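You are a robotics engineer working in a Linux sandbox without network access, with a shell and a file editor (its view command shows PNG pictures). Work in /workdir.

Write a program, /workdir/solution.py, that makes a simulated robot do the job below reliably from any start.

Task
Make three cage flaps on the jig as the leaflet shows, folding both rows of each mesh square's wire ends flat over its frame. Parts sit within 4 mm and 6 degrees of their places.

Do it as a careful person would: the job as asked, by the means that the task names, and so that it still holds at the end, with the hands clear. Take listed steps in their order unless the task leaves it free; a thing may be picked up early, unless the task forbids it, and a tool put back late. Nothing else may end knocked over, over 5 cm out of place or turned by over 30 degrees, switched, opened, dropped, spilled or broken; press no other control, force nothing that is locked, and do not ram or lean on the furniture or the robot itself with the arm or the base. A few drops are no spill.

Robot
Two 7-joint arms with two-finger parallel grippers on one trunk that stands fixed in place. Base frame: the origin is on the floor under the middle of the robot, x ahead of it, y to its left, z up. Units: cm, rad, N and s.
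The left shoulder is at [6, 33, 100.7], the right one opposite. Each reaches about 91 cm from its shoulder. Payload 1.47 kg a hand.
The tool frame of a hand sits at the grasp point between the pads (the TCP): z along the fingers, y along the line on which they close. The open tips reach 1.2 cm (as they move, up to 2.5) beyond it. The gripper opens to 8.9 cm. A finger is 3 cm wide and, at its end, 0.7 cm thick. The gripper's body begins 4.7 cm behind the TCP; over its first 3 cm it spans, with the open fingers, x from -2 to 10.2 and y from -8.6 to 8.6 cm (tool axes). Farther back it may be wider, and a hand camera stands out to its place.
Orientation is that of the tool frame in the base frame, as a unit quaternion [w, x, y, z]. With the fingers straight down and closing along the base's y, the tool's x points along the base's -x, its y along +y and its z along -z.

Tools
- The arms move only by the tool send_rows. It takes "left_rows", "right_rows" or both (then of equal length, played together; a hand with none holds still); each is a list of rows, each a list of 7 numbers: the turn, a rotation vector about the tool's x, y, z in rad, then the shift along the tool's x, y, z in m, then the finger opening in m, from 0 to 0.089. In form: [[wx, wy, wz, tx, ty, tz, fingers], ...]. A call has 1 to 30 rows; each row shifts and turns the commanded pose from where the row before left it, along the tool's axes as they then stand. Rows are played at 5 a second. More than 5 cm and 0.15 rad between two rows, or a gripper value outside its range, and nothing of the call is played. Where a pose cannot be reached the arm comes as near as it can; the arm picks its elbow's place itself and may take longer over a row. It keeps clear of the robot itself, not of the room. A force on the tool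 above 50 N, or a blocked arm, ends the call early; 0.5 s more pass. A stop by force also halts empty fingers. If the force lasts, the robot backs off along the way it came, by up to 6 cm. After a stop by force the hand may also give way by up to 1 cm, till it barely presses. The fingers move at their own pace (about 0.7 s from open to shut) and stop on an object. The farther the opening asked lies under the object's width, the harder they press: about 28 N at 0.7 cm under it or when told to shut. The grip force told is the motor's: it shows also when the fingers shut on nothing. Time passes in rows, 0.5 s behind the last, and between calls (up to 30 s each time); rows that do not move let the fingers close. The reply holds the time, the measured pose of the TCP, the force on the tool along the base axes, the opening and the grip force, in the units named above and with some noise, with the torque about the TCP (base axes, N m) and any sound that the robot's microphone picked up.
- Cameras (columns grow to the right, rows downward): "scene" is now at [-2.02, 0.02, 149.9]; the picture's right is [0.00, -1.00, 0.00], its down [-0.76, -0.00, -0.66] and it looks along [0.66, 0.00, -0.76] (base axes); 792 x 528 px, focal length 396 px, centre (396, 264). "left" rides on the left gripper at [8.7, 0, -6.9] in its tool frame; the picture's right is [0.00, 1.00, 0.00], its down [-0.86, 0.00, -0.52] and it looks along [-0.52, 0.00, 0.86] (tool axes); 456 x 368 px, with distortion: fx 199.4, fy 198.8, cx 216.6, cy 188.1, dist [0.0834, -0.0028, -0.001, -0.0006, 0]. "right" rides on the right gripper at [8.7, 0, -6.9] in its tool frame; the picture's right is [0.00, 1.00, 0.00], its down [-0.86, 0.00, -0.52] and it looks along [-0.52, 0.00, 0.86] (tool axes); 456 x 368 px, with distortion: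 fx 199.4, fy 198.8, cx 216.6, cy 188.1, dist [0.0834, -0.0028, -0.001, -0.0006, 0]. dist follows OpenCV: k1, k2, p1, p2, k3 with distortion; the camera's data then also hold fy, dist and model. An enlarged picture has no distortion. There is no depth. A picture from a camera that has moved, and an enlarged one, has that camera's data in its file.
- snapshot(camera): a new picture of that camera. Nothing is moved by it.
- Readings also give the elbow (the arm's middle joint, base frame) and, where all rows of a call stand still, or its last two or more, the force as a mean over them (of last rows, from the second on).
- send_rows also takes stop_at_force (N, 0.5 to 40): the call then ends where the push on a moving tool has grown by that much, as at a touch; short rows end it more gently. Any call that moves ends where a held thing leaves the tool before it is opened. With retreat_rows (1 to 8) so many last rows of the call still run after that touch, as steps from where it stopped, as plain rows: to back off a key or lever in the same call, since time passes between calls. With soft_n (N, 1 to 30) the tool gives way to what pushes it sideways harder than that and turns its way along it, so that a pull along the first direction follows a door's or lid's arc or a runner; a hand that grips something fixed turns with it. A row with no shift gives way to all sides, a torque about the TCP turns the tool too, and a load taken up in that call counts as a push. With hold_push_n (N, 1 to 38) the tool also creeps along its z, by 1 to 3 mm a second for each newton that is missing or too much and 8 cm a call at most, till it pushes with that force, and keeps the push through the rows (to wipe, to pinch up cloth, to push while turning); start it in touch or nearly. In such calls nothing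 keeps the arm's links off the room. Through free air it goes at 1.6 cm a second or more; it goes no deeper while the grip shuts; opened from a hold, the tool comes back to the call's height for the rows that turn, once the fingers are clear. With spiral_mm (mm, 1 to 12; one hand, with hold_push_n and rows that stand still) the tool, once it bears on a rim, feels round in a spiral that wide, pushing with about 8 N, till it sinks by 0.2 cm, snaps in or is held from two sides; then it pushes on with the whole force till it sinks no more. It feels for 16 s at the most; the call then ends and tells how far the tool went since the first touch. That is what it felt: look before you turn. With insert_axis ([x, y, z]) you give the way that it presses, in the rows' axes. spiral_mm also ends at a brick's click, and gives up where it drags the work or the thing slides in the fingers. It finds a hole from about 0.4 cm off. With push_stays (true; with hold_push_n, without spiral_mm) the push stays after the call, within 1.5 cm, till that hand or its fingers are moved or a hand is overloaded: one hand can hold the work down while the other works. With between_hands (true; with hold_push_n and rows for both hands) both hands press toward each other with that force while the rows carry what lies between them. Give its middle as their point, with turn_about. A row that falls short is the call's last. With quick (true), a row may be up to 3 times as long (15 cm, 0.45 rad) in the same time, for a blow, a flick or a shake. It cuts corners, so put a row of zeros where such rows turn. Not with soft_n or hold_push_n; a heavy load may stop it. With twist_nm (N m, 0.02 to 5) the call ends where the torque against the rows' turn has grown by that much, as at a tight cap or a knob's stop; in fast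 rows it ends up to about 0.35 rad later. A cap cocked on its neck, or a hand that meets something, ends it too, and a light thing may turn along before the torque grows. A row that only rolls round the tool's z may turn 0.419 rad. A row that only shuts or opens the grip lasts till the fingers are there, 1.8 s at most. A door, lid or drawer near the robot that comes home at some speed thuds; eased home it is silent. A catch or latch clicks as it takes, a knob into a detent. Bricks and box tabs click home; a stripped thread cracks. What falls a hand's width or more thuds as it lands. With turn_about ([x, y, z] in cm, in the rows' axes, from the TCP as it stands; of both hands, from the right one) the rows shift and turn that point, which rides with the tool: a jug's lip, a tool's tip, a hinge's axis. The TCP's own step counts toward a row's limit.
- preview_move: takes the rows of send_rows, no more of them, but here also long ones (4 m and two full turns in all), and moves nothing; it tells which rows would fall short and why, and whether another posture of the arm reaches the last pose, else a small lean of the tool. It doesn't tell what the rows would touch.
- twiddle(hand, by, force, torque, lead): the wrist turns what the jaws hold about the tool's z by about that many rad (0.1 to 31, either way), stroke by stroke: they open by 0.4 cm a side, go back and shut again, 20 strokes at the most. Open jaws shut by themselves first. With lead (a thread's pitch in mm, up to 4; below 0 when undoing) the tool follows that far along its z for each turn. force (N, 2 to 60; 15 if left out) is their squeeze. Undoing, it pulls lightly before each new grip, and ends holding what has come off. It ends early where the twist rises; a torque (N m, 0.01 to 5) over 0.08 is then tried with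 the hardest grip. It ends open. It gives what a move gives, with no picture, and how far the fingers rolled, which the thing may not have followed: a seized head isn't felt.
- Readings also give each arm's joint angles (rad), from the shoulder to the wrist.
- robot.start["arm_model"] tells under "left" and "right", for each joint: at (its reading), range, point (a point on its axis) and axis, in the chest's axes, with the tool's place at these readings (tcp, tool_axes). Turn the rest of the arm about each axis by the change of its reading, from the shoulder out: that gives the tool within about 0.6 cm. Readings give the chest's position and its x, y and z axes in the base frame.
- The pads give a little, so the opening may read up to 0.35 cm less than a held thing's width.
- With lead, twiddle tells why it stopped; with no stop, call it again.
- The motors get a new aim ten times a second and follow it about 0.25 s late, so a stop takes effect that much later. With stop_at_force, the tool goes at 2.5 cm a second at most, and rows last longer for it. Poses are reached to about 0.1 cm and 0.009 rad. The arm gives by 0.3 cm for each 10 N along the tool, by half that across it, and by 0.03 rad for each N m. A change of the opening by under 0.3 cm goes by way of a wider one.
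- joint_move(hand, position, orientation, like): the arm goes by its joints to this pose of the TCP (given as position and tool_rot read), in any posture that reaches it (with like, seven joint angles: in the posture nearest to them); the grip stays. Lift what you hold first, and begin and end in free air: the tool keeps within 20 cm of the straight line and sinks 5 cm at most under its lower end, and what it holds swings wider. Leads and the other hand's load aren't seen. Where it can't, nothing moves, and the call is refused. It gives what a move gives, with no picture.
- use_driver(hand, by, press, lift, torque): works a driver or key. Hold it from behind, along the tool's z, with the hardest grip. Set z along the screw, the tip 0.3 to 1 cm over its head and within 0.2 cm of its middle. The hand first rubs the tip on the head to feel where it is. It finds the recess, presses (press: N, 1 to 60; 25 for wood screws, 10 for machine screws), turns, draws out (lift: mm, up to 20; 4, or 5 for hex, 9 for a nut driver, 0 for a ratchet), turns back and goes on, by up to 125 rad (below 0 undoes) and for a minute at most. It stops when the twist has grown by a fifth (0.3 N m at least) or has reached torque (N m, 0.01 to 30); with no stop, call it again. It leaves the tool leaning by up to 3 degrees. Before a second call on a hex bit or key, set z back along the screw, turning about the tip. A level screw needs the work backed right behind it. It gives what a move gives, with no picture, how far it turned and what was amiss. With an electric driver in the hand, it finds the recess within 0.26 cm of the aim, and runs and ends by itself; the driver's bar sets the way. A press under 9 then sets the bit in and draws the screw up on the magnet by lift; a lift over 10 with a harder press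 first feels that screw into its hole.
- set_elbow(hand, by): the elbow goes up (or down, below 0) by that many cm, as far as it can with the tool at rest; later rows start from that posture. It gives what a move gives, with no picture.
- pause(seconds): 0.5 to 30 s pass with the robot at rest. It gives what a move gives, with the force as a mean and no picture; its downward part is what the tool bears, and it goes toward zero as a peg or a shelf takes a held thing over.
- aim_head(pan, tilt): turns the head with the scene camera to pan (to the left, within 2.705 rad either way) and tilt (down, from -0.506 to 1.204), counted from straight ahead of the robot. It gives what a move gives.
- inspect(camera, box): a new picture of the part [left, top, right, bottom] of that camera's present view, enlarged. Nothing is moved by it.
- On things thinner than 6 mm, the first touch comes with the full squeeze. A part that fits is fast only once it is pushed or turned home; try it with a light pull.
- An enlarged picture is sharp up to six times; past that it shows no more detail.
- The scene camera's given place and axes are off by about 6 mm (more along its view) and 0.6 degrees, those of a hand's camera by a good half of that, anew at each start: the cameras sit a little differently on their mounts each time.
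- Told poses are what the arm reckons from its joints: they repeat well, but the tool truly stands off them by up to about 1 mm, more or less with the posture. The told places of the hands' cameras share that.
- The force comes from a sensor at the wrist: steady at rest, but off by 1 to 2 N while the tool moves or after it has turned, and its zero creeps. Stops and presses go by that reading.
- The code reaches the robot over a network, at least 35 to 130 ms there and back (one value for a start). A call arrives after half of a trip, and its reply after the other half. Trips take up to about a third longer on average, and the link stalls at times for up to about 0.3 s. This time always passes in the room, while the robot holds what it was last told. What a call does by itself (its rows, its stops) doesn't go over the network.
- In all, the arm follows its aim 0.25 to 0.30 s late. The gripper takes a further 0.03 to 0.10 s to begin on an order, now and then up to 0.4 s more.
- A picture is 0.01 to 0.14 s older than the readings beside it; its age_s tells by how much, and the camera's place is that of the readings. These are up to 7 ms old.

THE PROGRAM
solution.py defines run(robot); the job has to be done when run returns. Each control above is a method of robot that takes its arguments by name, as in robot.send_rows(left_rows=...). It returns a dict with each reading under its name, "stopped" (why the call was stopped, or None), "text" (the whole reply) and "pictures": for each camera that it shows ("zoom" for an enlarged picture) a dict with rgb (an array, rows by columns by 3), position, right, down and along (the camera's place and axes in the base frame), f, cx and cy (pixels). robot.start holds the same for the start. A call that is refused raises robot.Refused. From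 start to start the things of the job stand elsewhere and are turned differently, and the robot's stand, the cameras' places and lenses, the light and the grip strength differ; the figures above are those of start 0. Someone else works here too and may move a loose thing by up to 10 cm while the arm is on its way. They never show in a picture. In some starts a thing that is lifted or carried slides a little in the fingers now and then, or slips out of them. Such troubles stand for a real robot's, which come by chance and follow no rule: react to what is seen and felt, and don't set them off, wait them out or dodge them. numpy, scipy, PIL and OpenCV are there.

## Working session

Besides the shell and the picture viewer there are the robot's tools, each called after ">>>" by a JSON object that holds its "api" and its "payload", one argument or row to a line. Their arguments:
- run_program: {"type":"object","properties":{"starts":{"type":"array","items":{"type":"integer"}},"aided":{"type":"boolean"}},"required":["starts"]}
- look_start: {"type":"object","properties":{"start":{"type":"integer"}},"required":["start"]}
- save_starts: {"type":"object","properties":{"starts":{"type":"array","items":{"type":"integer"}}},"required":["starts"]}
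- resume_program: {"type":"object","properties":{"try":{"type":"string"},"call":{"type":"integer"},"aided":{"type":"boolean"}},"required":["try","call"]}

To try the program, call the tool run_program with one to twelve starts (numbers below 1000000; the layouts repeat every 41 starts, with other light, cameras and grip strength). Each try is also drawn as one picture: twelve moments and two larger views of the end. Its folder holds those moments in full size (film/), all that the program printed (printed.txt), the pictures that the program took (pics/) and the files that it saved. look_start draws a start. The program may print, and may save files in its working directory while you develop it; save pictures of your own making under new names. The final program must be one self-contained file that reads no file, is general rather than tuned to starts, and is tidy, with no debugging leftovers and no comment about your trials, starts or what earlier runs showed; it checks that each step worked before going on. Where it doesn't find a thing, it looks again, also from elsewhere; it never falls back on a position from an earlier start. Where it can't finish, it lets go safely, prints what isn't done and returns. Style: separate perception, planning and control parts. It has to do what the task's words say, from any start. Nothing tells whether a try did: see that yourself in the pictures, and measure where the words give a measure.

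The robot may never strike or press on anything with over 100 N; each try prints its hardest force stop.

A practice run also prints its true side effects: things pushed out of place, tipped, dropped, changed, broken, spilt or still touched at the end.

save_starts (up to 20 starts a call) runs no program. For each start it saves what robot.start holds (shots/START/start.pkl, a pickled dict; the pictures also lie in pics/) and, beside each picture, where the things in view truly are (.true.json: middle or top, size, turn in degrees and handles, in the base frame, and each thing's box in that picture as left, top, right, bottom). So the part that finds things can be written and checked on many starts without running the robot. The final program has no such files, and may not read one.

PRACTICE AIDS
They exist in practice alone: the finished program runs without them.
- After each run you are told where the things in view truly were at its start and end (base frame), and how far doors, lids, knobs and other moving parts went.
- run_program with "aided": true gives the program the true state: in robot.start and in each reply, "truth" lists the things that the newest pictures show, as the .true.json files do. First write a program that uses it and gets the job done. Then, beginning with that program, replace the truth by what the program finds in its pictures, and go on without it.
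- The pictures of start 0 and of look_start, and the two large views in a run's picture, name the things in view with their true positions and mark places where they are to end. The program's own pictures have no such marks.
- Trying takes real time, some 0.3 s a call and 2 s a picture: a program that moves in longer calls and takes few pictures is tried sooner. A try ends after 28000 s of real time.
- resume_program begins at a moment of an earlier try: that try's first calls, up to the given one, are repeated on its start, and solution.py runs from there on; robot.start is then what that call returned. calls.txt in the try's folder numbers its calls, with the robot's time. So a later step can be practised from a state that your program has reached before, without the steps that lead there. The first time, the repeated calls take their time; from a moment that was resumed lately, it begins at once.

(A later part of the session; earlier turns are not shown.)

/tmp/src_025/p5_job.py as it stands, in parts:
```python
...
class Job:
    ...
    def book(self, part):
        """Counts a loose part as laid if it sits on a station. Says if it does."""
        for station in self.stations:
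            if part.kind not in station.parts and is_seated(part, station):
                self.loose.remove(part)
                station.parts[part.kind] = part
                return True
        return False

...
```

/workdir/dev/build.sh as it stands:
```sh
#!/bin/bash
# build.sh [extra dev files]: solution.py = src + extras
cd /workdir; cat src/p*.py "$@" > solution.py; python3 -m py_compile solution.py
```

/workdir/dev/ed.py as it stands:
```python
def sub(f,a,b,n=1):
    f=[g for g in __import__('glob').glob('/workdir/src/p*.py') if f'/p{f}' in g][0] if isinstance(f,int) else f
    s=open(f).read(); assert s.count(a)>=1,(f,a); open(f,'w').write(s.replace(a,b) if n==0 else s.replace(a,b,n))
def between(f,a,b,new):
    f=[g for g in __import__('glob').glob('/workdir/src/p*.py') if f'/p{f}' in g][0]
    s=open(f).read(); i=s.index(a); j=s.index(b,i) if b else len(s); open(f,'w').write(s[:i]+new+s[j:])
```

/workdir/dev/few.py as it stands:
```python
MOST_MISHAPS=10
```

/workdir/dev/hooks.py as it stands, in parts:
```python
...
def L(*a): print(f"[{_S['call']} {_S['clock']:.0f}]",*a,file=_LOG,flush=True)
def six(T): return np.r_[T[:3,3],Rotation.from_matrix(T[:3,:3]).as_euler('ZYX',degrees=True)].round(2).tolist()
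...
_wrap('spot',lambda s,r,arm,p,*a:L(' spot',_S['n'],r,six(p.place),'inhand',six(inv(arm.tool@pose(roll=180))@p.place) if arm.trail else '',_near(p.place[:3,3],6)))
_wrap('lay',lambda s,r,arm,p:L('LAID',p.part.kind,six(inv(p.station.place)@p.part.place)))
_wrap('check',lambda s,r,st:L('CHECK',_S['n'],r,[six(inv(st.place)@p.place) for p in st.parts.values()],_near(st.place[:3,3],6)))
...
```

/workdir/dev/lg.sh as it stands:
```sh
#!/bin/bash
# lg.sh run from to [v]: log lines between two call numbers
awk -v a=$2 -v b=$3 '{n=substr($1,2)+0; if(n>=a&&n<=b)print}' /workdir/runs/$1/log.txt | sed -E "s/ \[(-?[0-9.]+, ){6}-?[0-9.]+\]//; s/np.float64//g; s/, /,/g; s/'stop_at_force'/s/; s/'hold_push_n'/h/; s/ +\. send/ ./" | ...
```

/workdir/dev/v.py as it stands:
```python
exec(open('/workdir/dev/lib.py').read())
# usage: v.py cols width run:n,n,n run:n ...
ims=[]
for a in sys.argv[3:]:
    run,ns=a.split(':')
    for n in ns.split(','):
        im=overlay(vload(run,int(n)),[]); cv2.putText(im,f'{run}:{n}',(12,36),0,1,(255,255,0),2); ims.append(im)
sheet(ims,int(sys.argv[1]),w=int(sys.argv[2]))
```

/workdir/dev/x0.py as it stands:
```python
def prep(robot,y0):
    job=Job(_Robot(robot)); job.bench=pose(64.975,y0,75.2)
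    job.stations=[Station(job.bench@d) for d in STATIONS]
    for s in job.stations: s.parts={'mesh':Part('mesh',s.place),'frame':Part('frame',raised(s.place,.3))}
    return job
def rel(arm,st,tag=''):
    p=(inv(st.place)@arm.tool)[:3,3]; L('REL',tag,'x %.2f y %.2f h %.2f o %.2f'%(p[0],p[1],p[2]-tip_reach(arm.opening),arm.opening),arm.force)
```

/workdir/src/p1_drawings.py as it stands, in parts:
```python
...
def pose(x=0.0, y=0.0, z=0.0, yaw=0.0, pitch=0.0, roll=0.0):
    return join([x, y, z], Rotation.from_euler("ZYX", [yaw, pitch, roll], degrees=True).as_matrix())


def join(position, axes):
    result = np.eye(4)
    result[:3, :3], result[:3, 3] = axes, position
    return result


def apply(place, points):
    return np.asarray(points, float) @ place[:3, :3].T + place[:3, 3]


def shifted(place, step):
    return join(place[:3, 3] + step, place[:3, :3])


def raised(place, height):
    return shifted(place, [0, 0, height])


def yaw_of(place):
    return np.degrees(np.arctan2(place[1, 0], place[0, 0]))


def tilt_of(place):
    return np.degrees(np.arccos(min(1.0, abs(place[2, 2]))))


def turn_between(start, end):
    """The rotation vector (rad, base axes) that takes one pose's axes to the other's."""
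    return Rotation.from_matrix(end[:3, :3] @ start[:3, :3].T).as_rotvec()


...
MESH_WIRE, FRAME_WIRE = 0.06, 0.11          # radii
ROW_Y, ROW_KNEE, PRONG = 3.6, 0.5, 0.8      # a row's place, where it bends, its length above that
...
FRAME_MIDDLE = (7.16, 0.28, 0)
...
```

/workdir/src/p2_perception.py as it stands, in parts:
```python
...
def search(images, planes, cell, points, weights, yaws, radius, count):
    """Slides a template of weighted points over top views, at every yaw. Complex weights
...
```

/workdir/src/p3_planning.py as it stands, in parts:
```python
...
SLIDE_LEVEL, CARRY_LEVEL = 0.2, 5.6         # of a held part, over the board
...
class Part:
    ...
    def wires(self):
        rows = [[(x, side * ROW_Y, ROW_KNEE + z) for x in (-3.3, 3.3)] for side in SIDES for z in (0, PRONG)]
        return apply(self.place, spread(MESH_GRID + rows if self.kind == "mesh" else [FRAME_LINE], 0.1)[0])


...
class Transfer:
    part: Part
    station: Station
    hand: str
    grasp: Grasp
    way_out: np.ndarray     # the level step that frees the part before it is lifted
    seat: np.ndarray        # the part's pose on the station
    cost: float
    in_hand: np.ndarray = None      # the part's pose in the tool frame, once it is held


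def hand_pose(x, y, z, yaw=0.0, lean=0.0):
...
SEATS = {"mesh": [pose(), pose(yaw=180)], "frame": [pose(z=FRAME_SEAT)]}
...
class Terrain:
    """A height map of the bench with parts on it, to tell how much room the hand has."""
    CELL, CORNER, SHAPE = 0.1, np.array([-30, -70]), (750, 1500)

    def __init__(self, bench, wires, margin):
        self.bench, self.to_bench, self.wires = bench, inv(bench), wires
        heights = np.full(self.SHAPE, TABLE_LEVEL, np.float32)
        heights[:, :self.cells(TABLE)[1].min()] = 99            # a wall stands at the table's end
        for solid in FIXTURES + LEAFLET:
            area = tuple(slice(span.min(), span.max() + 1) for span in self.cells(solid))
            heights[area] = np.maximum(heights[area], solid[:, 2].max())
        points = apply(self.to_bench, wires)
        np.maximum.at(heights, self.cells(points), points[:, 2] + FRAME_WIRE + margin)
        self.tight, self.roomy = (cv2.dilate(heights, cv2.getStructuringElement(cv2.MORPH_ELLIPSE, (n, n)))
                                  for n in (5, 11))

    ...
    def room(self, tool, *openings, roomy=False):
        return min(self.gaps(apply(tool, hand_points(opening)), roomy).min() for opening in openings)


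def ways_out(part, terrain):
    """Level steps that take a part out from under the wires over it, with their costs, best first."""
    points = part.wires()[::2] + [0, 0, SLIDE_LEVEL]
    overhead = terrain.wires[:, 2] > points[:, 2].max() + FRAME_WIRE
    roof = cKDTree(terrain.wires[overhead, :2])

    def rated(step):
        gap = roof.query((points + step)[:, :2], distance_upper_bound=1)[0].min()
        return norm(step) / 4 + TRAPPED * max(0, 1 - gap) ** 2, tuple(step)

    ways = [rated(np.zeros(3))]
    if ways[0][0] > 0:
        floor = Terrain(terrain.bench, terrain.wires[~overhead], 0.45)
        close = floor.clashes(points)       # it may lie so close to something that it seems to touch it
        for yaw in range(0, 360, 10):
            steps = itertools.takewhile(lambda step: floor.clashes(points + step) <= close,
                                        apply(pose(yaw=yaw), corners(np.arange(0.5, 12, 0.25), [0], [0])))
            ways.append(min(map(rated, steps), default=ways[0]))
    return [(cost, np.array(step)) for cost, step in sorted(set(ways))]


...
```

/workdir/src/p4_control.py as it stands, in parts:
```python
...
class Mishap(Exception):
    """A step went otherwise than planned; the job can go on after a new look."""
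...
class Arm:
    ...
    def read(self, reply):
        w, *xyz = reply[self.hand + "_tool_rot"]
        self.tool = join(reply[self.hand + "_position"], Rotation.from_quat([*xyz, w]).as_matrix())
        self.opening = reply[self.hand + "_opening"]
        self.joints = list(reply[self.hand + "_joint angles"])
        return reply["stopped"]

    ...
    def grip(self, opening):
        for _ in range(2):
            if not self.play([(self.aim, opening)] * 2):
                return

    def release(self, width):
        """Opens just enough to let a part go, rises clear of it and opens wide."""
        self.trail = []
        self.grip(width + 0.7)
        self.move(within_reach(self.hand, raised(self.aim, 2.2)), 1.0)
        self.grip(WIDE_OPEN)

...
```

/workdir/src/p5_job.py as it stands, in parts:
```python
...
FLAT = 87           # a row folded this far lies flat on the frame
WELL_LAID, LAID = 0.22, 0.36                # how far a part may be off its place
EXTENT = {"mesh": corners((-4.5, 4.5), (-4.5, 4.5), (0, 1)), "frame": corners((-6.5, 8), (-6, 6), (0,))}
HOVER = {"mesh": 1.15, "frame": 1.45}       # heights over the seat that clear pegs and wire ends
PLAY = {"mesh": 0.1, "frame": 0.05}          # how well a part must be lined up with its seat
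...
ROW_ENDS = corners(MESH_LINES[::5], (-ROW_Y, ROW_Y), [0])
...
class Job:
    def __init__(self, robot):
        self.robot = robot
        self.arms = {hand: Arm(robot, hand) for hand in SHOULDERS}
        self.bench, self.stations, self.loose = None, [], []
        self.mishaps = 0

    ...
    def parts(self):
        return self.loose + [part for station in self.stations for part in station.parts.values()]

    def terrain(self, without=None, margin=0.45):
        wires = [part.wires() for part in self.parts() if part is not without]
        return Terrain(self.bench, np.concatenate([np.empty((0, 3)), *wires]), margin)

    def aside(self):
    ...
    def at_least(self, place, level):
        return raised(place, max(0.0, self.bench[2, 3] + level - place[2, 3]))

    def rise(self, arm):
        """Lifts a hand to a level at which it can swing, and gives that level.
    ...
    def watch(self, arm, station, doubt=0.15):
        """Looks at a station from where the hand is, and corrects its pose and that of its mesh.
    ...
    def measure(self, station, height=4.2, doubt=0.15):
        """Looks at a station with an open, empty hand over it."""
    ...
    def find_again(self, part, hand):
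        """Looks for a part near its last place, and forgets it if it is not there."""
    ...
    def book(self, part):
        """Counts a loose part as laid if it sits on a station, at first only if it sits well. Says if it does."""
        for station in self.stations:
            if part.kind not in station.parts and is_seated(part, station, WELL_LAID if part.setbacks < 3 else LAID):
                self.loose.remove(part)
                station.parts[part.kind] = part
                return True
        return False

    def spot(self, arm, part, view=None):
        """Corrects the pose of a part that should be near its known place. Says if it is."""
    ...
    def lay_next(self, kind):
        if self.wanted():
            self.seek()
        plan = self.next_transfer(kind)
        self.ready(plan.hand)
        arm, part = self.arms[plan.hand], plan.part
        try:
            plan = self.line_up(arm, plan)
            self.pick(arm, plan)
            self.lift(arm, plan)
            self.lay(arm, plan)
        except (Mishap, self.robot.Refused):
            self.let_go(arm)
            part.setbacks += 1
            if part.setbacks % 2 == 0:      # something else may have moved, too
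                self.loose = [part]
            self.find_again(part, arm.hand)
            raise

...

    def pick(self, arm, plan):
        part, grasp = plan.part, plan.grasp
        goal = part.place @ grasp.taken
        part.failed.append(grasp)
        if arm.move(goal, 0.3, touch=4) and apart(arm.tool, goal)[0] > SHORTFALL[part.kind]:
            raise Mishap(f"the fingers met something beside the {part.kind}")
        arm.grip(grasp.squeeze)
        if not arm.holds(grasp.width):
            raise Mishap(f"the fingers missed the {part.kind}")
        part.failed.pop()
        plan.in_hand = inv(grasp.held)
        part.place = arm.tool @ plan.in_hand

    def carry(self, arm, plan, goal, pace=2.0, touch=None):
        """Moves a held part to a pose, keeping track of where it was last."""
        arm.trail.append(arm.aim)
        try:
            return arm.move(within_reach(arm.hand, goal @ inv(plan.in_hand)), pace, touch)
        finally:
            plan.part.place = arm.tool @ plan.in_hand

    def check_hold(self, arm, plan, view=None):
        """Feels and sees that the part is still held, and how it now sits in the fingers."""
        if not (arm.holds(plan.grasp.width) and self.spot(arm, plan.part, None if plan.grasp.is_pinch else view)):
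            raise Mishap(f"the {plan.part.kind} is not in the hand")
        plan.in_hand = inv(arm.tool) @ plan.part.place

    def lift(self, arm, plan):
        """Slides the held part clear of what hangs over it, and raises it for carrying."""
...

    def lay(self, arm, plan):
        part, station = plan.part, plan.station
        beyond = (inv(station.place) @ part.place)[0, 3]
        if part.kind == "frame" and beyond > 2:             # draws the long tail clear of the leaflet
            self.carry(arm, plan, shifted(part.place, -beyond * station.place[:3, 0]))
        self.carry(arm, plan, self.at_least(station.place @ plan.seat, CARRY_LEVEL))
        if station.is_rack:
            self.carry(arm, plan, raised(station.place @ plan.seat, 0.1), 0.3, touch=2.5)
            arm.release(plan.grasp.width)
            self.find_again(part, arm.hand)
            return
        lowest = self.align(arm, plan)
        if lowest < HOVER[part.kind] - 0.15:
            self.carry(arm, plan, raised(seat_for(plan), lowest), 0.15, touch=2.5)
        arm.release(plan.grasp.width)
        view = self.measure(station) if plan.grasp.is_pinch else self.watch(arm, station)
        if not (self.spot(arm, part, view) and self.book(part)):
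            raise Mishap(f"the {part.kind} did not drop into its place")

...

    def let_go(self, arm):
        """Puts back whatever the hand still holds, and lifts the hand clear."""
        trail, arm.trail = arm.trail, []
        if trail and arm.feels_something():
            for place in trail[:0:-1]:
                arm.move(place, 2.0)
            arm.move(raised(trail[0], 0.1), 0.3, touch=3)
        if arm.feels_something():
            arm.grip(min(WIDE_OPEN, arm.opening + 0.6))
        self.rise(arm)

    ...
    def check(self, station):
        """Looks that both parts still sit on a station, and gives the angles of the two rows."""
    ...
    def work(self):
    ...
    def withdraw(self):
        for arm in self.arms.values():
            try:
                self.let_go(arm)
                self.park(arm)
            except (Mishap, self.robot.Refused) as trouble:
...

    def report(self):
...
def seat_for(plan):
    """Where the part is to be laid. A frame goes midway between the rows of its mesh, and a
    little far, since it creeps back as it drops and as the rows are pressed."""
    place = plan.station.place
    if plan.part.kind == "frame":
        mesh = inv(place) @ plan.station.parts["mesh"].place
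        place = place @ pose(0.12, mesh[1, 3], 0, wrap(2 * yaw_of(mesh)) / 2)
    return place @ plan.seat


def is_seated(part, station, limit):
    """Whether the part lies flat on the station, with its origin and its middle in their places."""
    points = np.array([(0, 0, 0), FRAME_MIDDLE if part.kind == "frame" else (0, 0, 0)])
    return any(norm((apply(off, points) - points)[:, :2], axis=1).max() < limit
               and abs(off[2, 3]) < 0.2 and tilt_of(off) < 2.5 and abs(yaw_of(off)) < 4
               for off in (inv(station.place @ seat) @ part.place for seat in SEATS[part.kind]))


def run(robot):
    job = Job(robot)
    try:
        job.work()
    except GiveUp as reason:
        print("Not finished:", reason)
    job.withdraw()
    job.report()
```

```bash
cd /workdir && cat > dev/fin.py <<'E'
import re,glob,sys,numpy as np
np.set_printoptions(precision=2,suppress=True,linewidth=200)
rows=[]
for f in sorted(sum([glob.glob(f'/workdir/runs/{a}/log.txt') for a in sys.argv[1:]],[])):
    seq=[]
    for l in open(f,errors='ignore'):
        m=re.search(r'CHECK \d+ (\[.*?\]) (\[\[.*\]\])',l)
        if m: seq.append(eval(m[2]))
        if 'FOLDED' in l and len(seq)>=3:
            rows.append([seq[0][1],seq[1][1],seq[-1][1],seq[-1][0]]); seq=[]
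A=np.array(rows); print(A.shape)
for i,n in enumerate(['laid','bent','pressed']):
    x,y,yaw=A[:,i,0],A[:,i,1],A[:,i,3]; ym=y+7.16*np.radians(yaw)
    q=[0,5,25,50,75,95,100]
    print(n,'x',np.percentile(x,q),'y',np.percentile(y,q)); print('   yaw',np.percentile(yaw,q),'mid',np.percentile(np.hypot(x,ym),q))
print('mesh',np.percentile(np.hypot(A[:,3,0],A[:,3,1]),q))
print('dx',np.percentile(A[:,2,0]-A[:,0,0],q))
e=lambda i:np.hypot(A[:,i,0],A[:,i,1]+7.16*np.radians(A[:,i,3]))
k=np.argsort(-e(2))[:10]; print(np.c_[e(0),e(1),e(2),A[:,0,[0,1,3]],A[:,2,[0,1,3]]][k])
E
python3 dev/fin.py '02[2-7]*'
```

```text
(135, 4, 6)
laid x [-0.27 -0.03  0.03  0.05  0.07  0.1   0.14] y [-0.14 -0.1  -0.05 -0.02  0.01  0.06  0.13]
   yaw [-1.22 -0.79 -0.3  -0.11  0.16  0.41  0.68] mid [0.02 0.03 0.06 0.08 0.11 0.17 0.27]
bent x [-0.23 -0.05  0.02  0.05  0.07  0.12  0.15] y [-0.17 -0.15 -0.09 -0.03  0.07  0.14  0.15]
   yaw [-1.18 -0.83 -0.42 -0.15  0.13  0.4   0.84] mid [0.02 0.03 0.06 0.1  0.13 0.2  0.28]
pressed x [-0.27 -0.19 -0.14 -0.1  -0.06 -0.01  0.05] y [-0.17 -0.15 -0.08  0.    0.12  0.15  0.19]
   yaw [-1.36 -0.54 -0.09  0.21  0.52  0.95  1.68] mid [0.03 0.07 0.11 0.16 0.22 0.27 0.33]
mesh [0.08 0.09 0.11 0.13 0.14 0.16 0.17]
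dx [-0.24 -0.21 -0.18 -0.15 -0.11 -0.05  0.05]
[[ 0.27  0.28  0.33 -0.27  0.11 -1.22 -0.25 -0.16 -0.5 ]
 [ 0.12  0.08  0.32  0.    0.05  0.53 -0.18  0.1   1.32]
 [ 0.07  0.18  0.31  0.05  0.   -0.4   0.02  0.1   1.68]
 [ 0.07  0.12  0.3   0.07 -0.04  0.29 -0.1   0.13  1.24]
 [ 0.21  0.16  0.3  -0.21  0.13 -0.8  -0.22  0.08  0.94]
 [ 0.08  0.07  0.28 -0.02 -0.06 -0.18 -0.17  0.11  0.94]
 [ 0.07  0.08  0.28  0.07  0.01 -0.02 -0.12  0.16  0.73]
 [ 0.27  0.28  0.27 -0.24 -0.   -0.93 -0.27 -0.07  0.31]
 [ 0.09  0.05  0.27  0.07  0.07 -0.17 -0.13  0.15  0.67]
 [ 0.02  0.06  0.26  0.02  0.01 -0.04 -0.14  0.16  0.52]]
```

```bash
cd /workdir && cp -r src /tmp/src_027 && cat dev/ed.py && python3 - <<'E'
exec(open('/workdir/dev/ed.py').read())
sub(3,'''    """A height map of the bench with parts on it, to tell how much room the hand has."""''',
'''    """A height map of the bench and of the parts' wires, to tell how much room the hand has."""''')
sub(3,'''    def __init__(self, bench, wires, margin):
        self.bench, self.to_bench, self.wires = bench, inv(bench), wires
''','''    def __init__(self, bench, meshes, frames, margin):
        self.bench, self.to_bench, self.meshes, self.frames = bench, inv(bench), meshes, frames
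''')
sub(3,"points = apply(self.to_bench, wires)\n        np.maximum.at","points = apply(self.to_bench, np.r_[meshes, frames])\n        np.maximum.at")
sub(3,"take a part out from under the wires over it","take a part out from under the frames over it")
sub(3,'''    overhead = terrain.wires[:, 2] > points[:, 2].max() + FRAME_WIRE
    roof = cKDTree(terrain.wires[overhead, :2])''','''    overhead = terrain.frames[:, 2] > points[:, 2].max() + FRAME_WIRE
    roof = cKDTree(terrain.frames[overhead, :2])''')
sub(3,"Terrain(terrain.bench, terrain.wires[~overhead], 0.45)","Terrain(terrain.bench, terrain.meshes, terrain.frames[~overhead], 0.45)")
sub(5,'''        wires = [part.wires() for part in self.parts() if part is not without]
        return Terrain(self.bench, np.concatenate([np.empty((0, 3)), *wires]), margin)
''','''        wires = {kind: np.empty((0, 3)) for kind in SEATS}
        for part in self.parts():
            if part is not without:
                wires[part.kind] = np.r_[wires[part.kind], part.wires()]
        return Terrain(self.bench, wires["mesh"], wires["frame"], margin)
''')
sub(5,"WELL_LAID, LAID = 0.22, 0.36                # how far a part may be off its place","LAID, NEARLY_LAID = 0.35, 0.8                # how far a part may be off its place")
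sub(5,'''        """Counts a loose part as laid if it sits on a station, at first only if it sits well. Says if it does."""''','''        """Counts a loose part as laid if it sits on a station. Says if it does."""''')
sub(5,"WELL_LAID if part.setbacks < 3 else LAID","LAID")
sub(5,'''            self.pick(arm, plan)
            self.lift(arm, plan)
            self.lay(arm, plan)
''','''            self.transfer(arm, plan)
''')
sub(5,'''    def pick(self, arm, plan):''','''    def transfer(self, arm, plan):
        """Takes a part to its place. One that lies askew in its seat is only set straight."""
        askew = is_seated(plan.part, plan.station, NEARLY_LAID)
        self.pick(arm, plan)
        if not askew:
            self.lift(arm, plan)
            self.take_across(arm, plan)
        if plan.station.is_rack:
            self.put_away(arm, plan)
        else:
            self.lay(arm, plan, 0 if askew else HOVER[plan.part.kind])

    def pick(self, arm, plan):''')
between(5,"    def lay(self, arm, plan):","    def let_go(self, arm):",'''    def take_across(self, arm, plan):
        part, station = plan.part, plan.station
        beyond = (inv(station.place) @ part.place)[0, 3]
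        if part.kind == "frame" and beyond > 2:             # draws the long tail clear of the leaflet
            self.carry(arm, plan, shifted(part.place, -beyond * station.place[:3, 0]))
        self.carry(arm, plan, self.at_least(station.place @ plan.seat, CARRY_LEVEL))

    def put_away(self, arm, plan):
        self.carry(arm, plan, raised(plan.station.place @ plan.seat, 0.1), 0.3, touch=2.5)
        arm.release(plan.grasp.width)
        self.find_again(plan.part, arm.hand)

    def lay(self, arm, plan, hover):
        lowest = self.align(arm, plan, hover)
        if lowest < hover - 0.15:
            self.carry(arm, plan, raised(seat_for(plan), lowest), 0.15, touch=2.5)
        arm.release(plan.grasp.width)
        view = self.measure(plan.station) if plan.grasp.is_pinch else self.watch(arm, plan.station)
        if not (self.spot(arm, plan.part, view) and self.book(plan.part)):
            raise Mishap(f"the {plan.part.kind} did not drop into its place")

    def align(self, arm, plan, hover):
        """Steers a held part to `hover` over its seat by sight. Gives the least height over the
        seat that it can be lowered to before the fingers meet something."""
        part = plan.part
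        terrain = self.terrain(part, 0.2)
        for attempt in range(7):
            self.check_hold(arm, plan, self.watch(arm, plan.station))
            seat = seat_for(plan)
            lowest = max(0.05, -terrain.room(seat @ inv(plan.in_hand), plan.grasp.width))
            goal = raised(seat, max(lowest, hover))
            misses = apply(part.place, ROW_ENDS) - apply(goal, ROW_ENDS)
            if norm(misses @ seat[:3, :3] * [0.6, 1, 0.35], axis=1).max() < PLAY[part.kind] + 0.015 * attempt:
                break
            arm.aim = arm.tool
            if attempt:
                self.carry(arm, plan, raised(goal, 0.3))
            self.carry(arm, plan, goal, 0.6)
        return lowest

''')
sub(5,"pose(0.12, mesh[1, 3], 0","pose(0.07, mesh[1, 3], 0")
between(5,"def is_seated(part, station, limit):","def run(robot):",'''def is_seated(part, station, limit):
    """Whether the part lies flat on the station, with its origin and its middle in their places.
    A frame must also have both legs between the rows of the mesh under it."""
    points = np.array([(0, 0, 0), FRAME_MIDDLE if part.kind == "frame" else (0, 0, 0)])
    if part.kind == "frame":
        mesh = station.parts.get("mesh")
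        if mesh is None or abs(apply(inv(mesh.place) @ part.place, ROW_ENDS)[:, 1]).max() > ROW_Y + 0.3:
            return False
    return any(norm((apply(off, points) - points)[:, :2], axis=1).max() < limit
               and abs(off[2, 3]) < 0.2 and tilt_of(off) < 2.5 and abs(yaw_of(off)) < 5
               for off in (inv(station.place @ seat) @ part.place for seat in SEATS[part.kind]))


''')
E
cat > dev/x20.py <<'E'
def run(robot):
    job=prep(robot,-5)
    for a in job.arms.values(): job.rise(a)
    try: job.work()
    except GiveUp as e: print(e)
    # force a nudge of a folded flap
    for st in job.stations[:2]:
        job.check(st); job.loose.append(st.parts.pop('frame')); st.folded=False
        job.lay_next('frame'); job.check(st)
    job.withdraw(); job.report()
E
bash dev/build.sh dev/hooks.py dev/few.py dev/x0.py dev/x20.py; grep -n "def let_go" -B3 src/p5_job.py | head
```

```text
def sub(f,a,b,n=1):
    f=[g for g in __import__('glob').glob('/workdir/src/p*.py') if f'/p{f}' in g][0] if isinstance(f,int) else f
    s=open(f).read(); assert s.count(a)>=1,(f,a); open(f,'w').write(s.replace(a,b) if n==0 else s.replace(a,b,n))
def between(f,a,b,new):
    f=[g for g in __import__('glob').glob('/workdir/src/p*.py') if f'/p{f}' in g][0]
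    s=open(f).read(); i=s.index(a); j=s.index(b,i) if b else len(s); open(f,'w').write(s[:i]+new+s[j:])
392-            self.carry(arm, plan, goal, 0.6)
393-        return lowest
394-
395:    def let_go(self, arm):
```

>>> {"api": "resume_program", "payload": {
  "try": "027_start47",
  "call": 365
}}

```text
start 47: the program crashed; ended at 494 s after 71 calls; force stops 0; side effects: none; picture: runs/028_start47/film.png
truly, at the start (base frame, cm): pronged mesh square middle [55.9, 28.2, 75.4], turned -172.0 degrees; bent flap frame middle [79.1, 32.3, 77.3], turned -90.0 degrees; pronged mesh square middle [67.7, 23.4, 75.4], turned -4.0 degrees; bent flap frame middle [79.1, -30.7, 77.3], turned -90.0 degrees; pronged mesh square middle [59.6, -42.3, 75.4], turned 38.0 degrees; bent flap frame middle [79.1, -42.4, 77.3], turned -90.0 degrees
truly, at the end (base frame, cm): pronged mesh square middle [65.1, 7.6, 78.4], turned -90.0 degrees; bent flap frame middle [72.0, 7.9, 78.5], turned -90.0 degrees; pronged mesh square middle [65.0, -5.0, 78.4], turned 90.0 degrees; bent flap frame middle [72.1, -17.5, 78.5], turned -91.0 degrees; pronged mesh square middle [65.0, -17.6, 78.4], turned 89.0 degrees; bent flap frame middle [72.1, -4.8, 78.5], turned -90.0 degrees; row of wire ends middle [64.9, -21.2, 79.1], turned to 0.0 degrees (shut -30.0, open 105.0); row of wire ends middle [65.1, -14.0, 79.1], turned to -0.0 degrees (shut -30.0, open 105.0); row of wire ends middle [65.0, -8.6, 79.1], turned to 0.0 degrees (shut -30.0, open 105.0); flap jig middle [68.5, -4.3, 77.1], turned -90.0 degrees; cage flap job board middle [78.5, -5.0, 75.6], turned -90.0 degrees; leaflet middle [95.8, -1.0, 88.5], turned -90.0 degrees
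truly, parts that move: row of wire ends turns from -30 (shut) to 105 (open) degrees: 0 at the start, 0 to 0 on the way, 0 at the end; row of wire ends turns from -30 (shut) to 105 (open) degrees: -0 at the start, -0 to -0 on the way, -0 at the end; row of wire ends turns from -30 (shut) to 105 (open) degrees: 0 at the start, 0 to 0 on the way, 0 at the end; row of wire ends turns from -30 (shut) to 105 (open) degrees: 0 at the start, 0 to 0 on the way, 0 at the end; row of wire ends turns from -30 (shut) to 105 (open) degrees: 0 at the start, 0 to 0 on the way, 0 at the end; row of wire ends turns from -30 (shut) to 105 (open) degrees: -0 at the start, -0 to -0 on the way, -0 at the end; row of wire ends turns from -30 (shut) to 105 (open) degrees: 0 at the start, 0 to 0 on the way, 0 at the end; row of wire ends turns from -30 (shut) to 105 (open) degrees: -0 at the start, -0 to -0 on the way, -0 at the end
Trying again: a frame has come off its place
Trying again: the frame did not drop into its place
Traceback (most recent call last):
  File "solution.py", line 1515, in run
    try: job.work()
         ~~~~~~~~^^
  File "solution.py", line 1384, in work
    while self.step():
          ~~~~~~~~~^^
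  File "solution.py", line 1482, in g
    try: r=f(s,*a,**k)
           ~^^^^^^^^^^
  File "solution.py", line 1370, in step
    self.lay_next(kind)
    ~~~~~~~~~~~~~^^^^^^
  File "solution.py", line 1197, in lay_next
    self.transfer(arm, plan)
    ~~~~~~~~~~~~~^^^^^^^^^^^
  File "solution.py", line 1243, in transfer
    self.lay(arm, plan, 0 if askew else HOVER[plan.part.kind])
    ~~~~~~~~^^^^^^^^^^^^^^^^^^^^^^^^^^^^^^^^^^^^^^^^^^^^^^^^^^
  File "solution.py", line 1486, in g
    after(s,r,*a); return r
    ~~~~~^^^^^^^^
TypeError: <lambda>() takes 4 positional arguments but 5 were given
```

```bash
cd /workdir && sed -i "s/_wrap('lay',lambda s,r,arm,p:/_wrap('lay',lambda s,r,arm,p,*a:/" dev/hooks.py && W=190 bash dev/lg.sh 028_start47 8 80
```

```text
[9 436]    . join r 0  [65.44,-17.52,86.18] F [0.0,0.2,-0.3] o 5.96 0.1 
[10 437] . r 3  [65.53,-17.51,82.44] F [0.0,0.5,-0.5] o 5.96 0.0 
[11 439] . r 2  [65.52,-17.5,82.41] F [-0.4,0.5,-0.5] o 8.84 0.2 
[13 440]  watch 2 [64.97,-17.58,78.22,0.06,0.21,-0.17]
[13 440] MISHAP in check a frame has come off its place
[13 440] plan ('right','frame',[64.75,-17.58,78.53,-3.44],'->',(-17.6),'w',0.22,[6.86,4.91,2.21,8.0,-10.0,-0.0],7.09,[0.0,0.0])
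[14 441] . r 3  [65.51,-17.54,86.19] F [-0.3,0.6,-0.7] o 8.84 0.1 
[15 442]    . join r 0  [71.94,-13.13,86.29] F [0.0,0.0,-0.2] o 8.84 0.1 
[16 443] . r 2  [71.93,-13.11,85.68] F [0.0,0.2,-0.3] o 8.84 0.1 
[18 444]  spot 3 True [64.79,-17.61,78.57,-3.5,-0.09,-0.5] inhand  
[19 445] . r 3  [71.95,-13.06,82.78] F [-0.1,0.3,-0.2] o 1.52 0.0 
[21 446]  spot 4 True [64.77,-17.59,78.57,-3.5,-0.09,-0.4] inhand  
[21 446] lined ('right','frame',[64.77,-17.59,78.57,-3.5],'->',(-17.6),'w',0.22,[6.86,4.91,2.21,8.0,-10.0,-0.0],7.09,[0.0,0.0])
[22 448] . r 7 {s: 4} [71.98,-13.08,80.8] F [0.0,-0.2,0.1] o 1.52 0.1 
[23 450] . r 2  [71.97,-13.07,80.8] F [-0.2,0.6,0.2] o 0.2 24.2 
[25 451]  watch 5 [64.97,-17.58,78.22,0.06,0.21,-0.17]
[27 452]  spot 6 True [64.83,-17.55,78.56,-3.69,-0.18,-0.48] inhand  
[28 453] . r 1  [72.07,-12.98,80.79] F [-0.2,0.4,0.3] o 0.2 24.3 
[30 454]  watch 7 [64.97,-17.58,78.22,0.06,0.21,-0.17]
[32 455]  spot 8 True [65.05,-17.62,78.55,-2.32,-0.01,-0.6] inhand [-7.75,-3.85,-0.96,-8.52,9.67,-1.76] 
[33 456] . r 2  [72.07,-12.99,80.79] F [0.1,0.1,0.2] o 1.0 0.2 
[34 457] . r 4  [72.03,-12.97,82.94] F [-0.3,0.0,-0.1] o 1.0 0.1 
[35 459] . r 2  [72.06,-12.96,82.93] F [0.0,0.0,0.1] o 8.84 0.0 
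[36 460] . r 3  [72.07,-12.96,86.17] F [0.1,0.1,0.1] o 8.84 0.1 
[37 461]    . join r 0  [64.51,-16.78,86.26] F [-0.4,0.7,-0.1] o 8.84 0.0 
[38 462] . r 3  [64.49,-16.77,82.39] F [0.0,0.2,-0.1] o 8.84 0.0 
[40 463]  watch 9 [64.95,-17.58,78.23,0.11,0.19,-0.11]
[40 463]  spot 9 True [64.92,-17.65,78.52,-2.23,0.12,-0.31] inhand  
[40 463] MISHAP in lay the frame did not drop into its place
[41 465] . r 3  [64.5,-16.8,86.23] F [-0.1,0.2,-0.3] o 8.84 0.1 
[42 466]    . join r 0  [60.1,-18.93,93.83] F [0.2,-0.6,0.2] o 8.84 0.0 
[43 467] . r 2  [60.08,-18.94,93.81] F [-0.1,-0.5,0.4] o 8.84 0.1 
[45 468] sweep 10 [('frame',[64.93,-17.81,78.53,-2.49,-0.55,-0.64]),('frame',[65.03,-5.32,78.38,-0.01,0.08,-0.36])] 
[45 468] plan ('right','frame',[64.93,-17.81,78.53,-2.49],'->',(-17.6),'w',0.22,[6.08,4.8,2.41,8.0,-30.0,-0.0],6.7,[0.0,0.0])
[46 473]    . join r 0  [71.27,-13.33,86.2] F [-0.1,-0.4,1.6] o 8.84 0.0 
[47 474] . r 1  [71.15,-13.27,85.99] F [0.1,-0.6,0.6] o 8.84 0.0 
[49 474]  spot 11 True [64.94,-17.65,78.5,-2.49,-0.14,-0.86] inhand  
[50 476] . r 3  [71.63,-13.07,82.85] F [0.2,-0.2,0.3] o 1.52 0.2 
[52 477]  spot 12 True [64.96,-17.64,78.52,-2.39,-0.15,-0.64] inhand  
[52 477] lined ('right','frame',[64.96,-17.64,78.52,-2.39],'->',(-17.6),'w',0.22,[6.46,4.85,2.35,8.0,-20.0,-0.0],7.48,[0.0,0.0])
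[53 479] . r 7 {s: 4} [71.63,-13.01,80.92] F [-0.2,0.0,-0.2] o 1.52 0.0 
[54 480] . r 2  [71.63,-13.02,80.91] F [-0.2,0.2,-0.2] o 0.2 23.9 
[56 481]  watch 13 [64.95,-17.58,78.23,0.11,0.19,-0.11]
[58 482]  spot 14 True [65.03,-17.64,78.54,-2.52,-0.12,-0.74] inhand  
[59 483] . r 1  [71.55,-12.81,80.92] F [-0.3,0.1,-0.3] o 0.2 23.7 
[61 484]  watch 15 [64.95,-17.58,78.23,0.11,0.19,-0.11]
[63 485]  spot 16 True [65.06,-17.61,78.54,-1.06,0.01,-0.5] inhand [-7.45,-3.92,0.13,-8.73,19.67,-3.13] 
[64 486] . r 2  [71.55,-12.83,80.91] F [-0.3,0.1,-0.1] o 1.0 0.1 
[65 488] . r 4  [71.52,-12.86,83.15] F [-0.3,0.2,-0.2] o 1.0 0.1 
[66 489] . r 2  [71.51,-12.87,83.15] F [-0.2,0.2,-0.3] o 8.84 0.1 
[67 490] . r 3  [71.5,-12.9,86.16] F [-0.2,0.1,-0.1] o 8.84 0.1 
[68 492]    . join r 0  [65.44,-18.33,86.27] F [-0.4,0.7,-0.6] o 8.84 0.1 
[69 493] . r 3  [65.43,-18.37,82.46] F [-0.5,0.8,-0.6] o 8.84 0.1 
[71 494]  watch 17 [64.95,-17.6,78.21,0.06,0.22,-0.23]
[71 494]  spot 17 True [64.96,-17.66,78.51,-0.78,0.13,-0.42] inhand  
```

```bash
cd /workdir && python3 - <<'E'
exec(open('/workdir/dev/ed.py').read())
sub(3,'''    in_hand: np.ndarray = None      # the part's pose in the tool frame, once it is held
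''','''    in_hand: np.ndarray = None      # the part's pose in the tool frame, once it is held
    askew: bool = False             # the part is in its seat already, and only needs setting straight
''')
between(5,"    def transfer(self, arm, plan):","    def pick(self",'''    def transfer(self, arm, plan):
        plan.askew = is_seated(plan.part, plan.station, NEARLY_LAID)
        self.pick(arm, plan)
        if not plan.askew:
            self.lift(arm, plan)
            self.take_across(arm, plan)
        if plan.station.is_rack:
            self.put_away(arm, plan)
        else:
            self.lay(arm, plan)

''')
sub(5,'''    def lay(self, arm, plan, hover):
''','''    def lay(self, arm, plan):
        hover = 0 if plan.askew else HOVER[plan.part.kind]
''')
sub(5,'''    """Where the part is to be laid. A frame goes midway between the rows of its mesh, and a
    little far, since it creeps back as it drops and as the rows are pressed."""
    place = plan.station.place
    if plan.part.kind == "frame":''','''    """Where the part is to be laid. A frame is let in midway between the rows of its mesh, and
    a little far, since it creeps back as it drops and as the rows are pressed."""
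    place = plan.station.place
    if plan.part.kind == "frame" and not plan.askew:''')
E
bash dev/build.sh dev/hooks.py dev/few.py dev/x0.py dev/x20.py
```

```text
(no output)
```

>>> {"api": "resume_program", "payload": {
  "try": "027_start47",
  "call": 365
}}

```text
start 47: the program ran to its end; ended at 692 s after 241 calls; force stops 0; side effects: none; picture: runs/029_start47/film.png
truly, at the start (base frame, cm): pronged mesh square middle [55.9, 28.2, 75.4], turned -172.0 degrees; bent flap frame middle [79.1, 32.3, 77.3], turned -90.0 degrees; pronged mesh square middle [67.7, 23.4, 75.4], turned -4.0 degrees; bent flap frame middle [79.1, -30.7, 77.3], turned -90.0 degrees; pronged mesh square middle [59.6, -42.3, 75.4], turned 38.0 degrees; bent flap frame middle [79.1, -42.4, 77.3], turned -90.0 degrees
truly, at the end (base frame, cm): pronged mesh square middle [65.0, 7.4, 78.4], turned -91.0 degrees; bent flap frame middle [72.0, 7.7, 78.5], turned -90.0 degrees; pronged mesh square middle [64.9, -5.1, 78.4], turned 91.0 degrees; bent flap frame middle [72.0, -17.3, 78.5], turned -90.0 degrees; pronged mesh square middle [64.9, -17.6, 78.4], turned 90.0 degrees; bent flap frame middle [72.0, -4.8, 78.5], turned -90.0 degrees
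truly, parts that move: row of wire ends turns from -30 (shut) to 105 (open) degrees: 0 at the start, 0 to 0 on the way, 0 at the end; row of wire ends turns from -30 (shut) to 105 (open) degrees: -0 at the start, -0 to -0 on the way, -0 at the end; row of wire ends turns from -30 (shut) to 105 (open) degrees: 0 at the start, 0 to 95.3 on the way, 95.3 at the end; row of wire ends turns from -30 (shut) to 105 (open) degrees: 0 at the start, 0 to 0 on the way, 0 at the end; row of wire ends turns from -30 (shut) to 105 (open) degrees: 0 at the start, 0 to 44.4 on the way, 44.4 at the end; row of wire ends turns from -30 (shut) to 105 (open) degrees: -0 at the start, -0 to -0 on the way, -0 at the end; row of wire ends turns from -30 (shut) to 105 (open) degrees: 0 at the start, 0 to 0 on the way, 0 at the end; row of wire ends turns from -30 (shut) to 105 (open) degrees: 41.2 at the start, 41.2 to 41.2 on the way, 41.2 at the end
Trying again: a frame has come off its place
Trying again: a frame has come off its place
The middle flap: rows not folded
The left flap: rows not folded
The right flap: done
```

```bash
cd /workdir && grep -a -E "MISHAP|lined|LAID|CHECK|FOLDED|spot" runs/029_start47/log.txt | sed 's/, /,/g' | cut -c1-160
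```

```text
[13 442] MISHAP in check a frame has come off its place
[18 446]  spot 3 True [64.75,-17.59,78.49,-3.68,-0.07,-0.92] inhand  
[21 449]  spot 4 True [64.77,-17.58,78.49,-3.57,-0.09,-0.73] inhand  
[21 449] lined ('right','frame',[64.77,-17.58,78.49,-3.57],'->',np.float64(-17.6),'w',0.22,[6.46,4.85,2.35,8.0,-20.0,-0.0],7.49,[0.0,0.0])
[27 454]  spot 6 True [64.8,-17.59,78.5,-3.57,-0.57,-1.19] inhand  
[32 457]  spot 8 True [64.94,-17.55,78.53,0.04,0.06,-0.48] inhand [-7.42,-3.92,0.2,-8.5,19.25,-3.43] 
[40 466]  spot 9 True [64.9,-17.59,78.51,0.23,0.11,-0.26] inhand  
[40 466] LAID frame [-0.05,-0.02,0.29,0.11,-0.04,-0.19]
[43 468] CHECK 10 [3,3] [[-0.08,0.05,-0.02,0.2,-0.07,-0.57],[-0.05,-0.02,0.29,0.09,-0.05,-0.18]] 
[52 478] CHECK 11 [45,54] [[0.01,-0.1,-0.0,0.18,-0.2,-0.45],[-0.01,-0.16,0.3,0.21,-0.05,-0.09]] 
[65 500] CHECK 12 [90,99] [[-0.11,-0.03,0.0,0.09,-0.27,-0.54],[-0.11,-0.06,0.29,0.16,-0.07,-0.14]] 
[65 500] FOLDED
[70 504] CHECK 13 [3,3] [[0.02,0.02,-0.0,0.48,-0.17,-0.56],[0.03,-0.03,0.29,0.02,-0.06,-0.12]] 
[79 513] CHECK 14 [39,54] [[0.03,-0.1,0.01,0.06,-0.22,-0.42],[0.03,-0.16,0.29,-0.3,-0.06,-0.06]] 
[92 534] CHECK 15 [96,96] [[-0.11,-0.04,0.01,0.32,-0.3,-0.55],[-0.13,-0.09,0.29,-0.0,-0.05,-0.08]] 
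[92 534] FOLDED
[103 548] CHECK 17 [3,3] [[0.09,0.09,0.01,-0.01,-0.03,-0.19],[-0.06,0.18,0.32,0.24,-0.07,-0.12]] 
[112 559] CHECK 18 [57,48] [[0.05,0.09,0.01,0.05,-0.17,-0.26],[-0.04,0.04,0.32,0.49,-0.07,-0.13]] 
[126 582] MISHAP in check a frame has come off its place
[131 586]  spot 20 True [64.78,7.56,78.45,1.33,-0.17,-0.15] inhand  
[134 589]  spot 21 True [64.77,7.56,78.43,1.27,-0.29,0.17] inhand  
[134 589] lined ('left','frame',[64.77,7.56,78.43,1.27],'->',np.float64(7.4),'w',0.22,[6.86,4.91,2.21,8.0,-10.0,-0.0],5.98,[0.0,0.0])
[140 594]  spot 23 True [64.8,7.62,78.45,1.19,-0.2,-0.06] inhand  
[145 598]  spot 25 True [64.97,7.42,78.45,-0.08,-0.16,-0.19] inhand [-7.71,-3.89,-0.96,-8.27,9.61,-1.83] 
[153 606]  spot 26 True [64.86,7.31,78.43,0.13,0.07,-0.24] inhand  
[153 606] LAID frame [-0.09,-0.08,0.33,0.27,-0.09,-0.14]
[156 608] CHECK 27 [96,96] [[0.05,-0.07,0.02,-0.72,-0.19,-0.21],[-0.1,-0.08,0.33,0.25,-0.11,-0.11]] 
[156 608] FOLDED
[162 616] CHECK 28 [96,96] [[-0.13,-0.05,-0.0,0.38,-0.17,-0.44],[-0.13,-0.09,0.3,0.03,-0.06,-0.03]] 
[167 621] CHECK 29 [90,96] [[-0.12,-0.03,-0.0,0.11,-0.12,-0.33],[-0.11,-0.06,0.3,0.18,-0.06,-0.07]] 
[172 627] CHECK 30 [96,96] [[-0.12,-0.05,0.0,0.4,-0.13,-0.49],[-0.14,-0.08,0.3,0.05,-0.04,-0.03]] 
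[177 632]  spot 31 True [64.89,-5.17,78.52,-0.08,-0.08,-0.73] inhand  
[180 634]  spot 32 True [64.9,-5.15,78.48,-0.1,-0.21,-0.62] inhand  
[180 634] lined ('right','frame',[64.9,-5.15,78.48,-0.1],'->',np.float64(-5.1),'w',0.22,[6.08,4.8,2.66,8.0,-30.0,-0.0],10.45,[0.0,0.0])
[186 639]  spot 34 True [64.92,-5.12,78.47,-0.09,-0.25,-0.66] inhand  
[191 642]  spot 36 True [65.06,-5.01,78.54,-0.08,-0.27,-0.61] inhand [-7.13,-3.87,0.97,-9.35,29.4,-4.77] 
[197 646]  spot 38 True [64.93,-5.09,78.56,-0.01,0.1,-0.11] inhand [-7.12,-3.87,1.0,-9.44,29.39,-4.85] 
[205 655]  spot 39 True [64.84,-5.13,78.5,0.28,0.17,-0.3] inhand  
[205 655] LAID frame [-0.15,-0.06,0.29,0.19,-0.04,-0.06]
[208 657] CHECK 40 [96,96] [[-0.11,-0.05,-0.01,1.02,-0.11,-0.47],[-0.15,-0.06,0.3,0.18,-0.04,-0.07]] 
[214 665] CHECK 41 [96,96] [[0.05,-0.07,0.02,-0.72,-0.17,-0.18],[-0.09,-0.08,0.33,0.29,-0.1,-0.14]] 
[219 670]  spot 42 True [64.92,7.36,78.47,0.08,-0.16,-0.2] inhand  
[222 672]  spot 43 True [64.89,7.35,78.45,0.07,-0.21,0.08] inhand  
[222 672] lined ('left','frame',[64.89,7.35,78.45,0.07],'->',np.float64(7.4),'w',0.22,[6.86,4.91,2.21,8.0,-10.0,-0.0],5.97,[0.0,0.0])
[228 678]  spot 45 True [64.92,7.38,78.46,-0.04,-0.23,0.05] inhand  
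[236 686]  spot 46 True [64.86,7.32,78.41,0.1,0.05,-0.26] inhand  
[236 686] LAID frame [-0.11,-0.08,0.33,0.26,-0.09,-0.19]
[239 688] CHECK 47 [96,96] [[0.06,-0.07,0.03,-0.71,-0.2,-0.18],[-0.11,-0.08,0.33,0.23,-0.11,-0.15]] 
```

```bash
cd /workdir && python3 dev/v.py 3 620 029_start47:29,40,47
```

```text
(no output)
```

View /tmp/m.png

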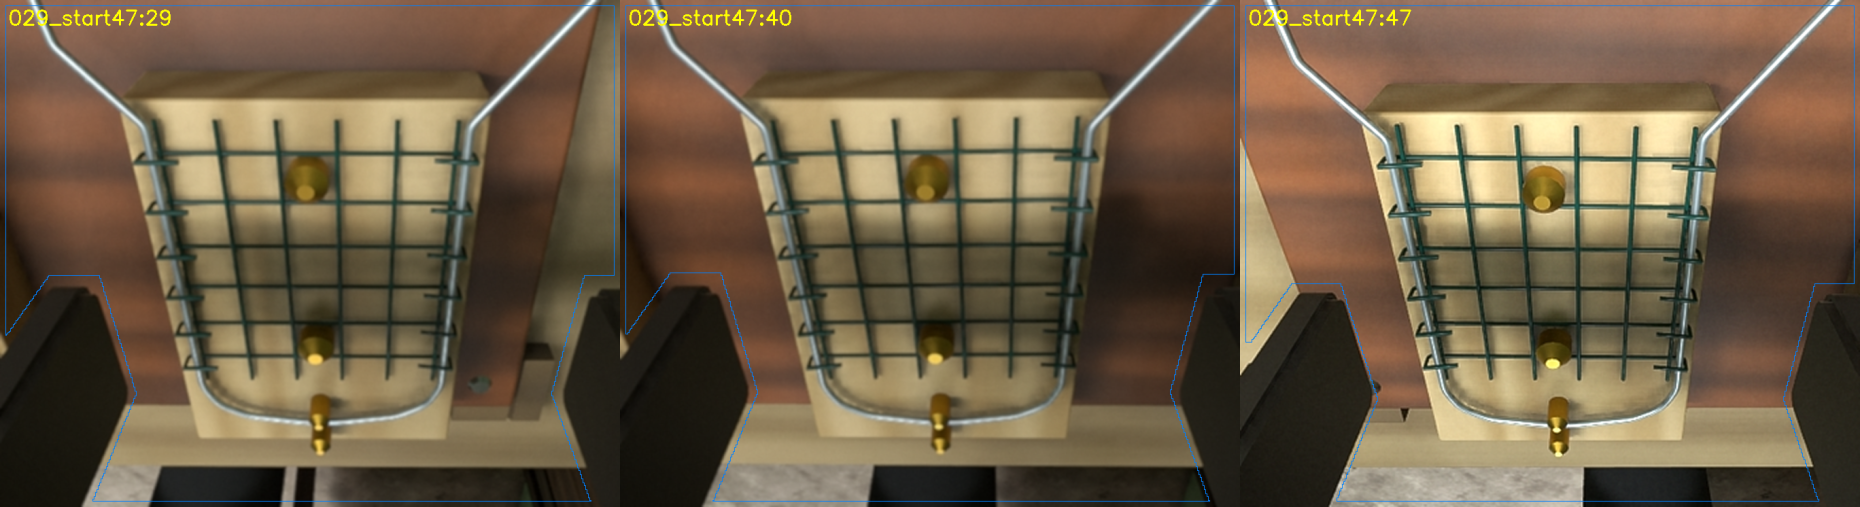

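```bash
cd /workdir && cat > dev/drop.py <<'E'
MOST_MISHAPS=14
_ta=Job.take_across; _D={'n':0}
def _drop(s,arm,plan):
    if 'rng' not in _D:
        _D['rng']=r=np.random.default_rng(int(np.asarray(s.robot.start['pictures']['scene']['rgb'],np.int64).sum())); _D['at']={int(r.integers(0,3)),int(r.integers(4,7))}
    n=_D['n']; _D['n']+=1
    if n in _D['at']:
        part,station=plan.part,plan.station; k=_D['rng'].uniform(0,1)
        beyond=(inv(station.place)@part.place)[0,3]
        if part.kind=='frame' and beyond>2: s.carry(arm,plan,shifted(part.place,-beyond*station.place[:3,0]))
        g=s.at_least(station.place@plan.seat,CARRY_LEVEL); p=part.place
        s.carry(arm,plan,join(p[:3,3]+k*(g-p)[:3,3],Rotation.from_rotvec(k*turn_between(p,g)).as_matrix()@p[:3,:3]))
        L('DROP',part.kind,six(inv(s.bench)@part.place))
        a=arm.asked; arm.grip(plan.grasp.width+0.8); arm.grip(a)
    _ta(s,arm,plan)
Job.take_across=_drop
E
bash dev/build.sh dev/hooks.py dev/drop.py; cat dev/sm.py
```

```text
import sys,re,glob,numpy as np
# summary of runs: sm.py 021
for d in sorted(glob.glob(f'/workdir/runs/{sys.argv[1]}*'),key=lambda d:int(d.split('start')[1])):
    t=open(d+'/log.txt').read(); print('==',d.split('/')[-1],t.strip().split('\n')[-1][:64])
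    L=[(k,eval(v)) for k,v in re.findall(r'LAID (\w+) (\[.*\])',t)]
    print('  laid',' '.join(f"{k[0]}({v[0]},{v[1]},{(v[3]+90)%180-90:.1f})" for k,v in L if k=='frame'), 'pinches',len(re.findall(r"lined.*'w', 0\.",t)))
    o=[]
    for m in re.finditer(r'CHECK \d+ (\[.*?\]) (\[\[.*\]\])(.*)',t):
        a=eval(m.group(1)); P=eval(m.group(2)); tr=re.findall(r'row(-?[\d.]+)',m.group(3))
        if max(a)<10: o.append('|'); continue
        f=P[1]; e=max(np.hypot(f[0],f[1]+7.16*np.radians(f[3])),np.hypot(f[0],f[1]))
        o.append(f"{a[0]}/{a[1]}"+(('('+'/'.join(str(round(float(x))) for x in tr)+')' if tr else '')+f'e{e:.2f}' if min(a)>70 else ''))
    print('  fold',' '.join(o))
    for l in t.split('\n'):
        if 'MISHAP' in l or 'REFUSED' in l: print('  ',l[:130])
```

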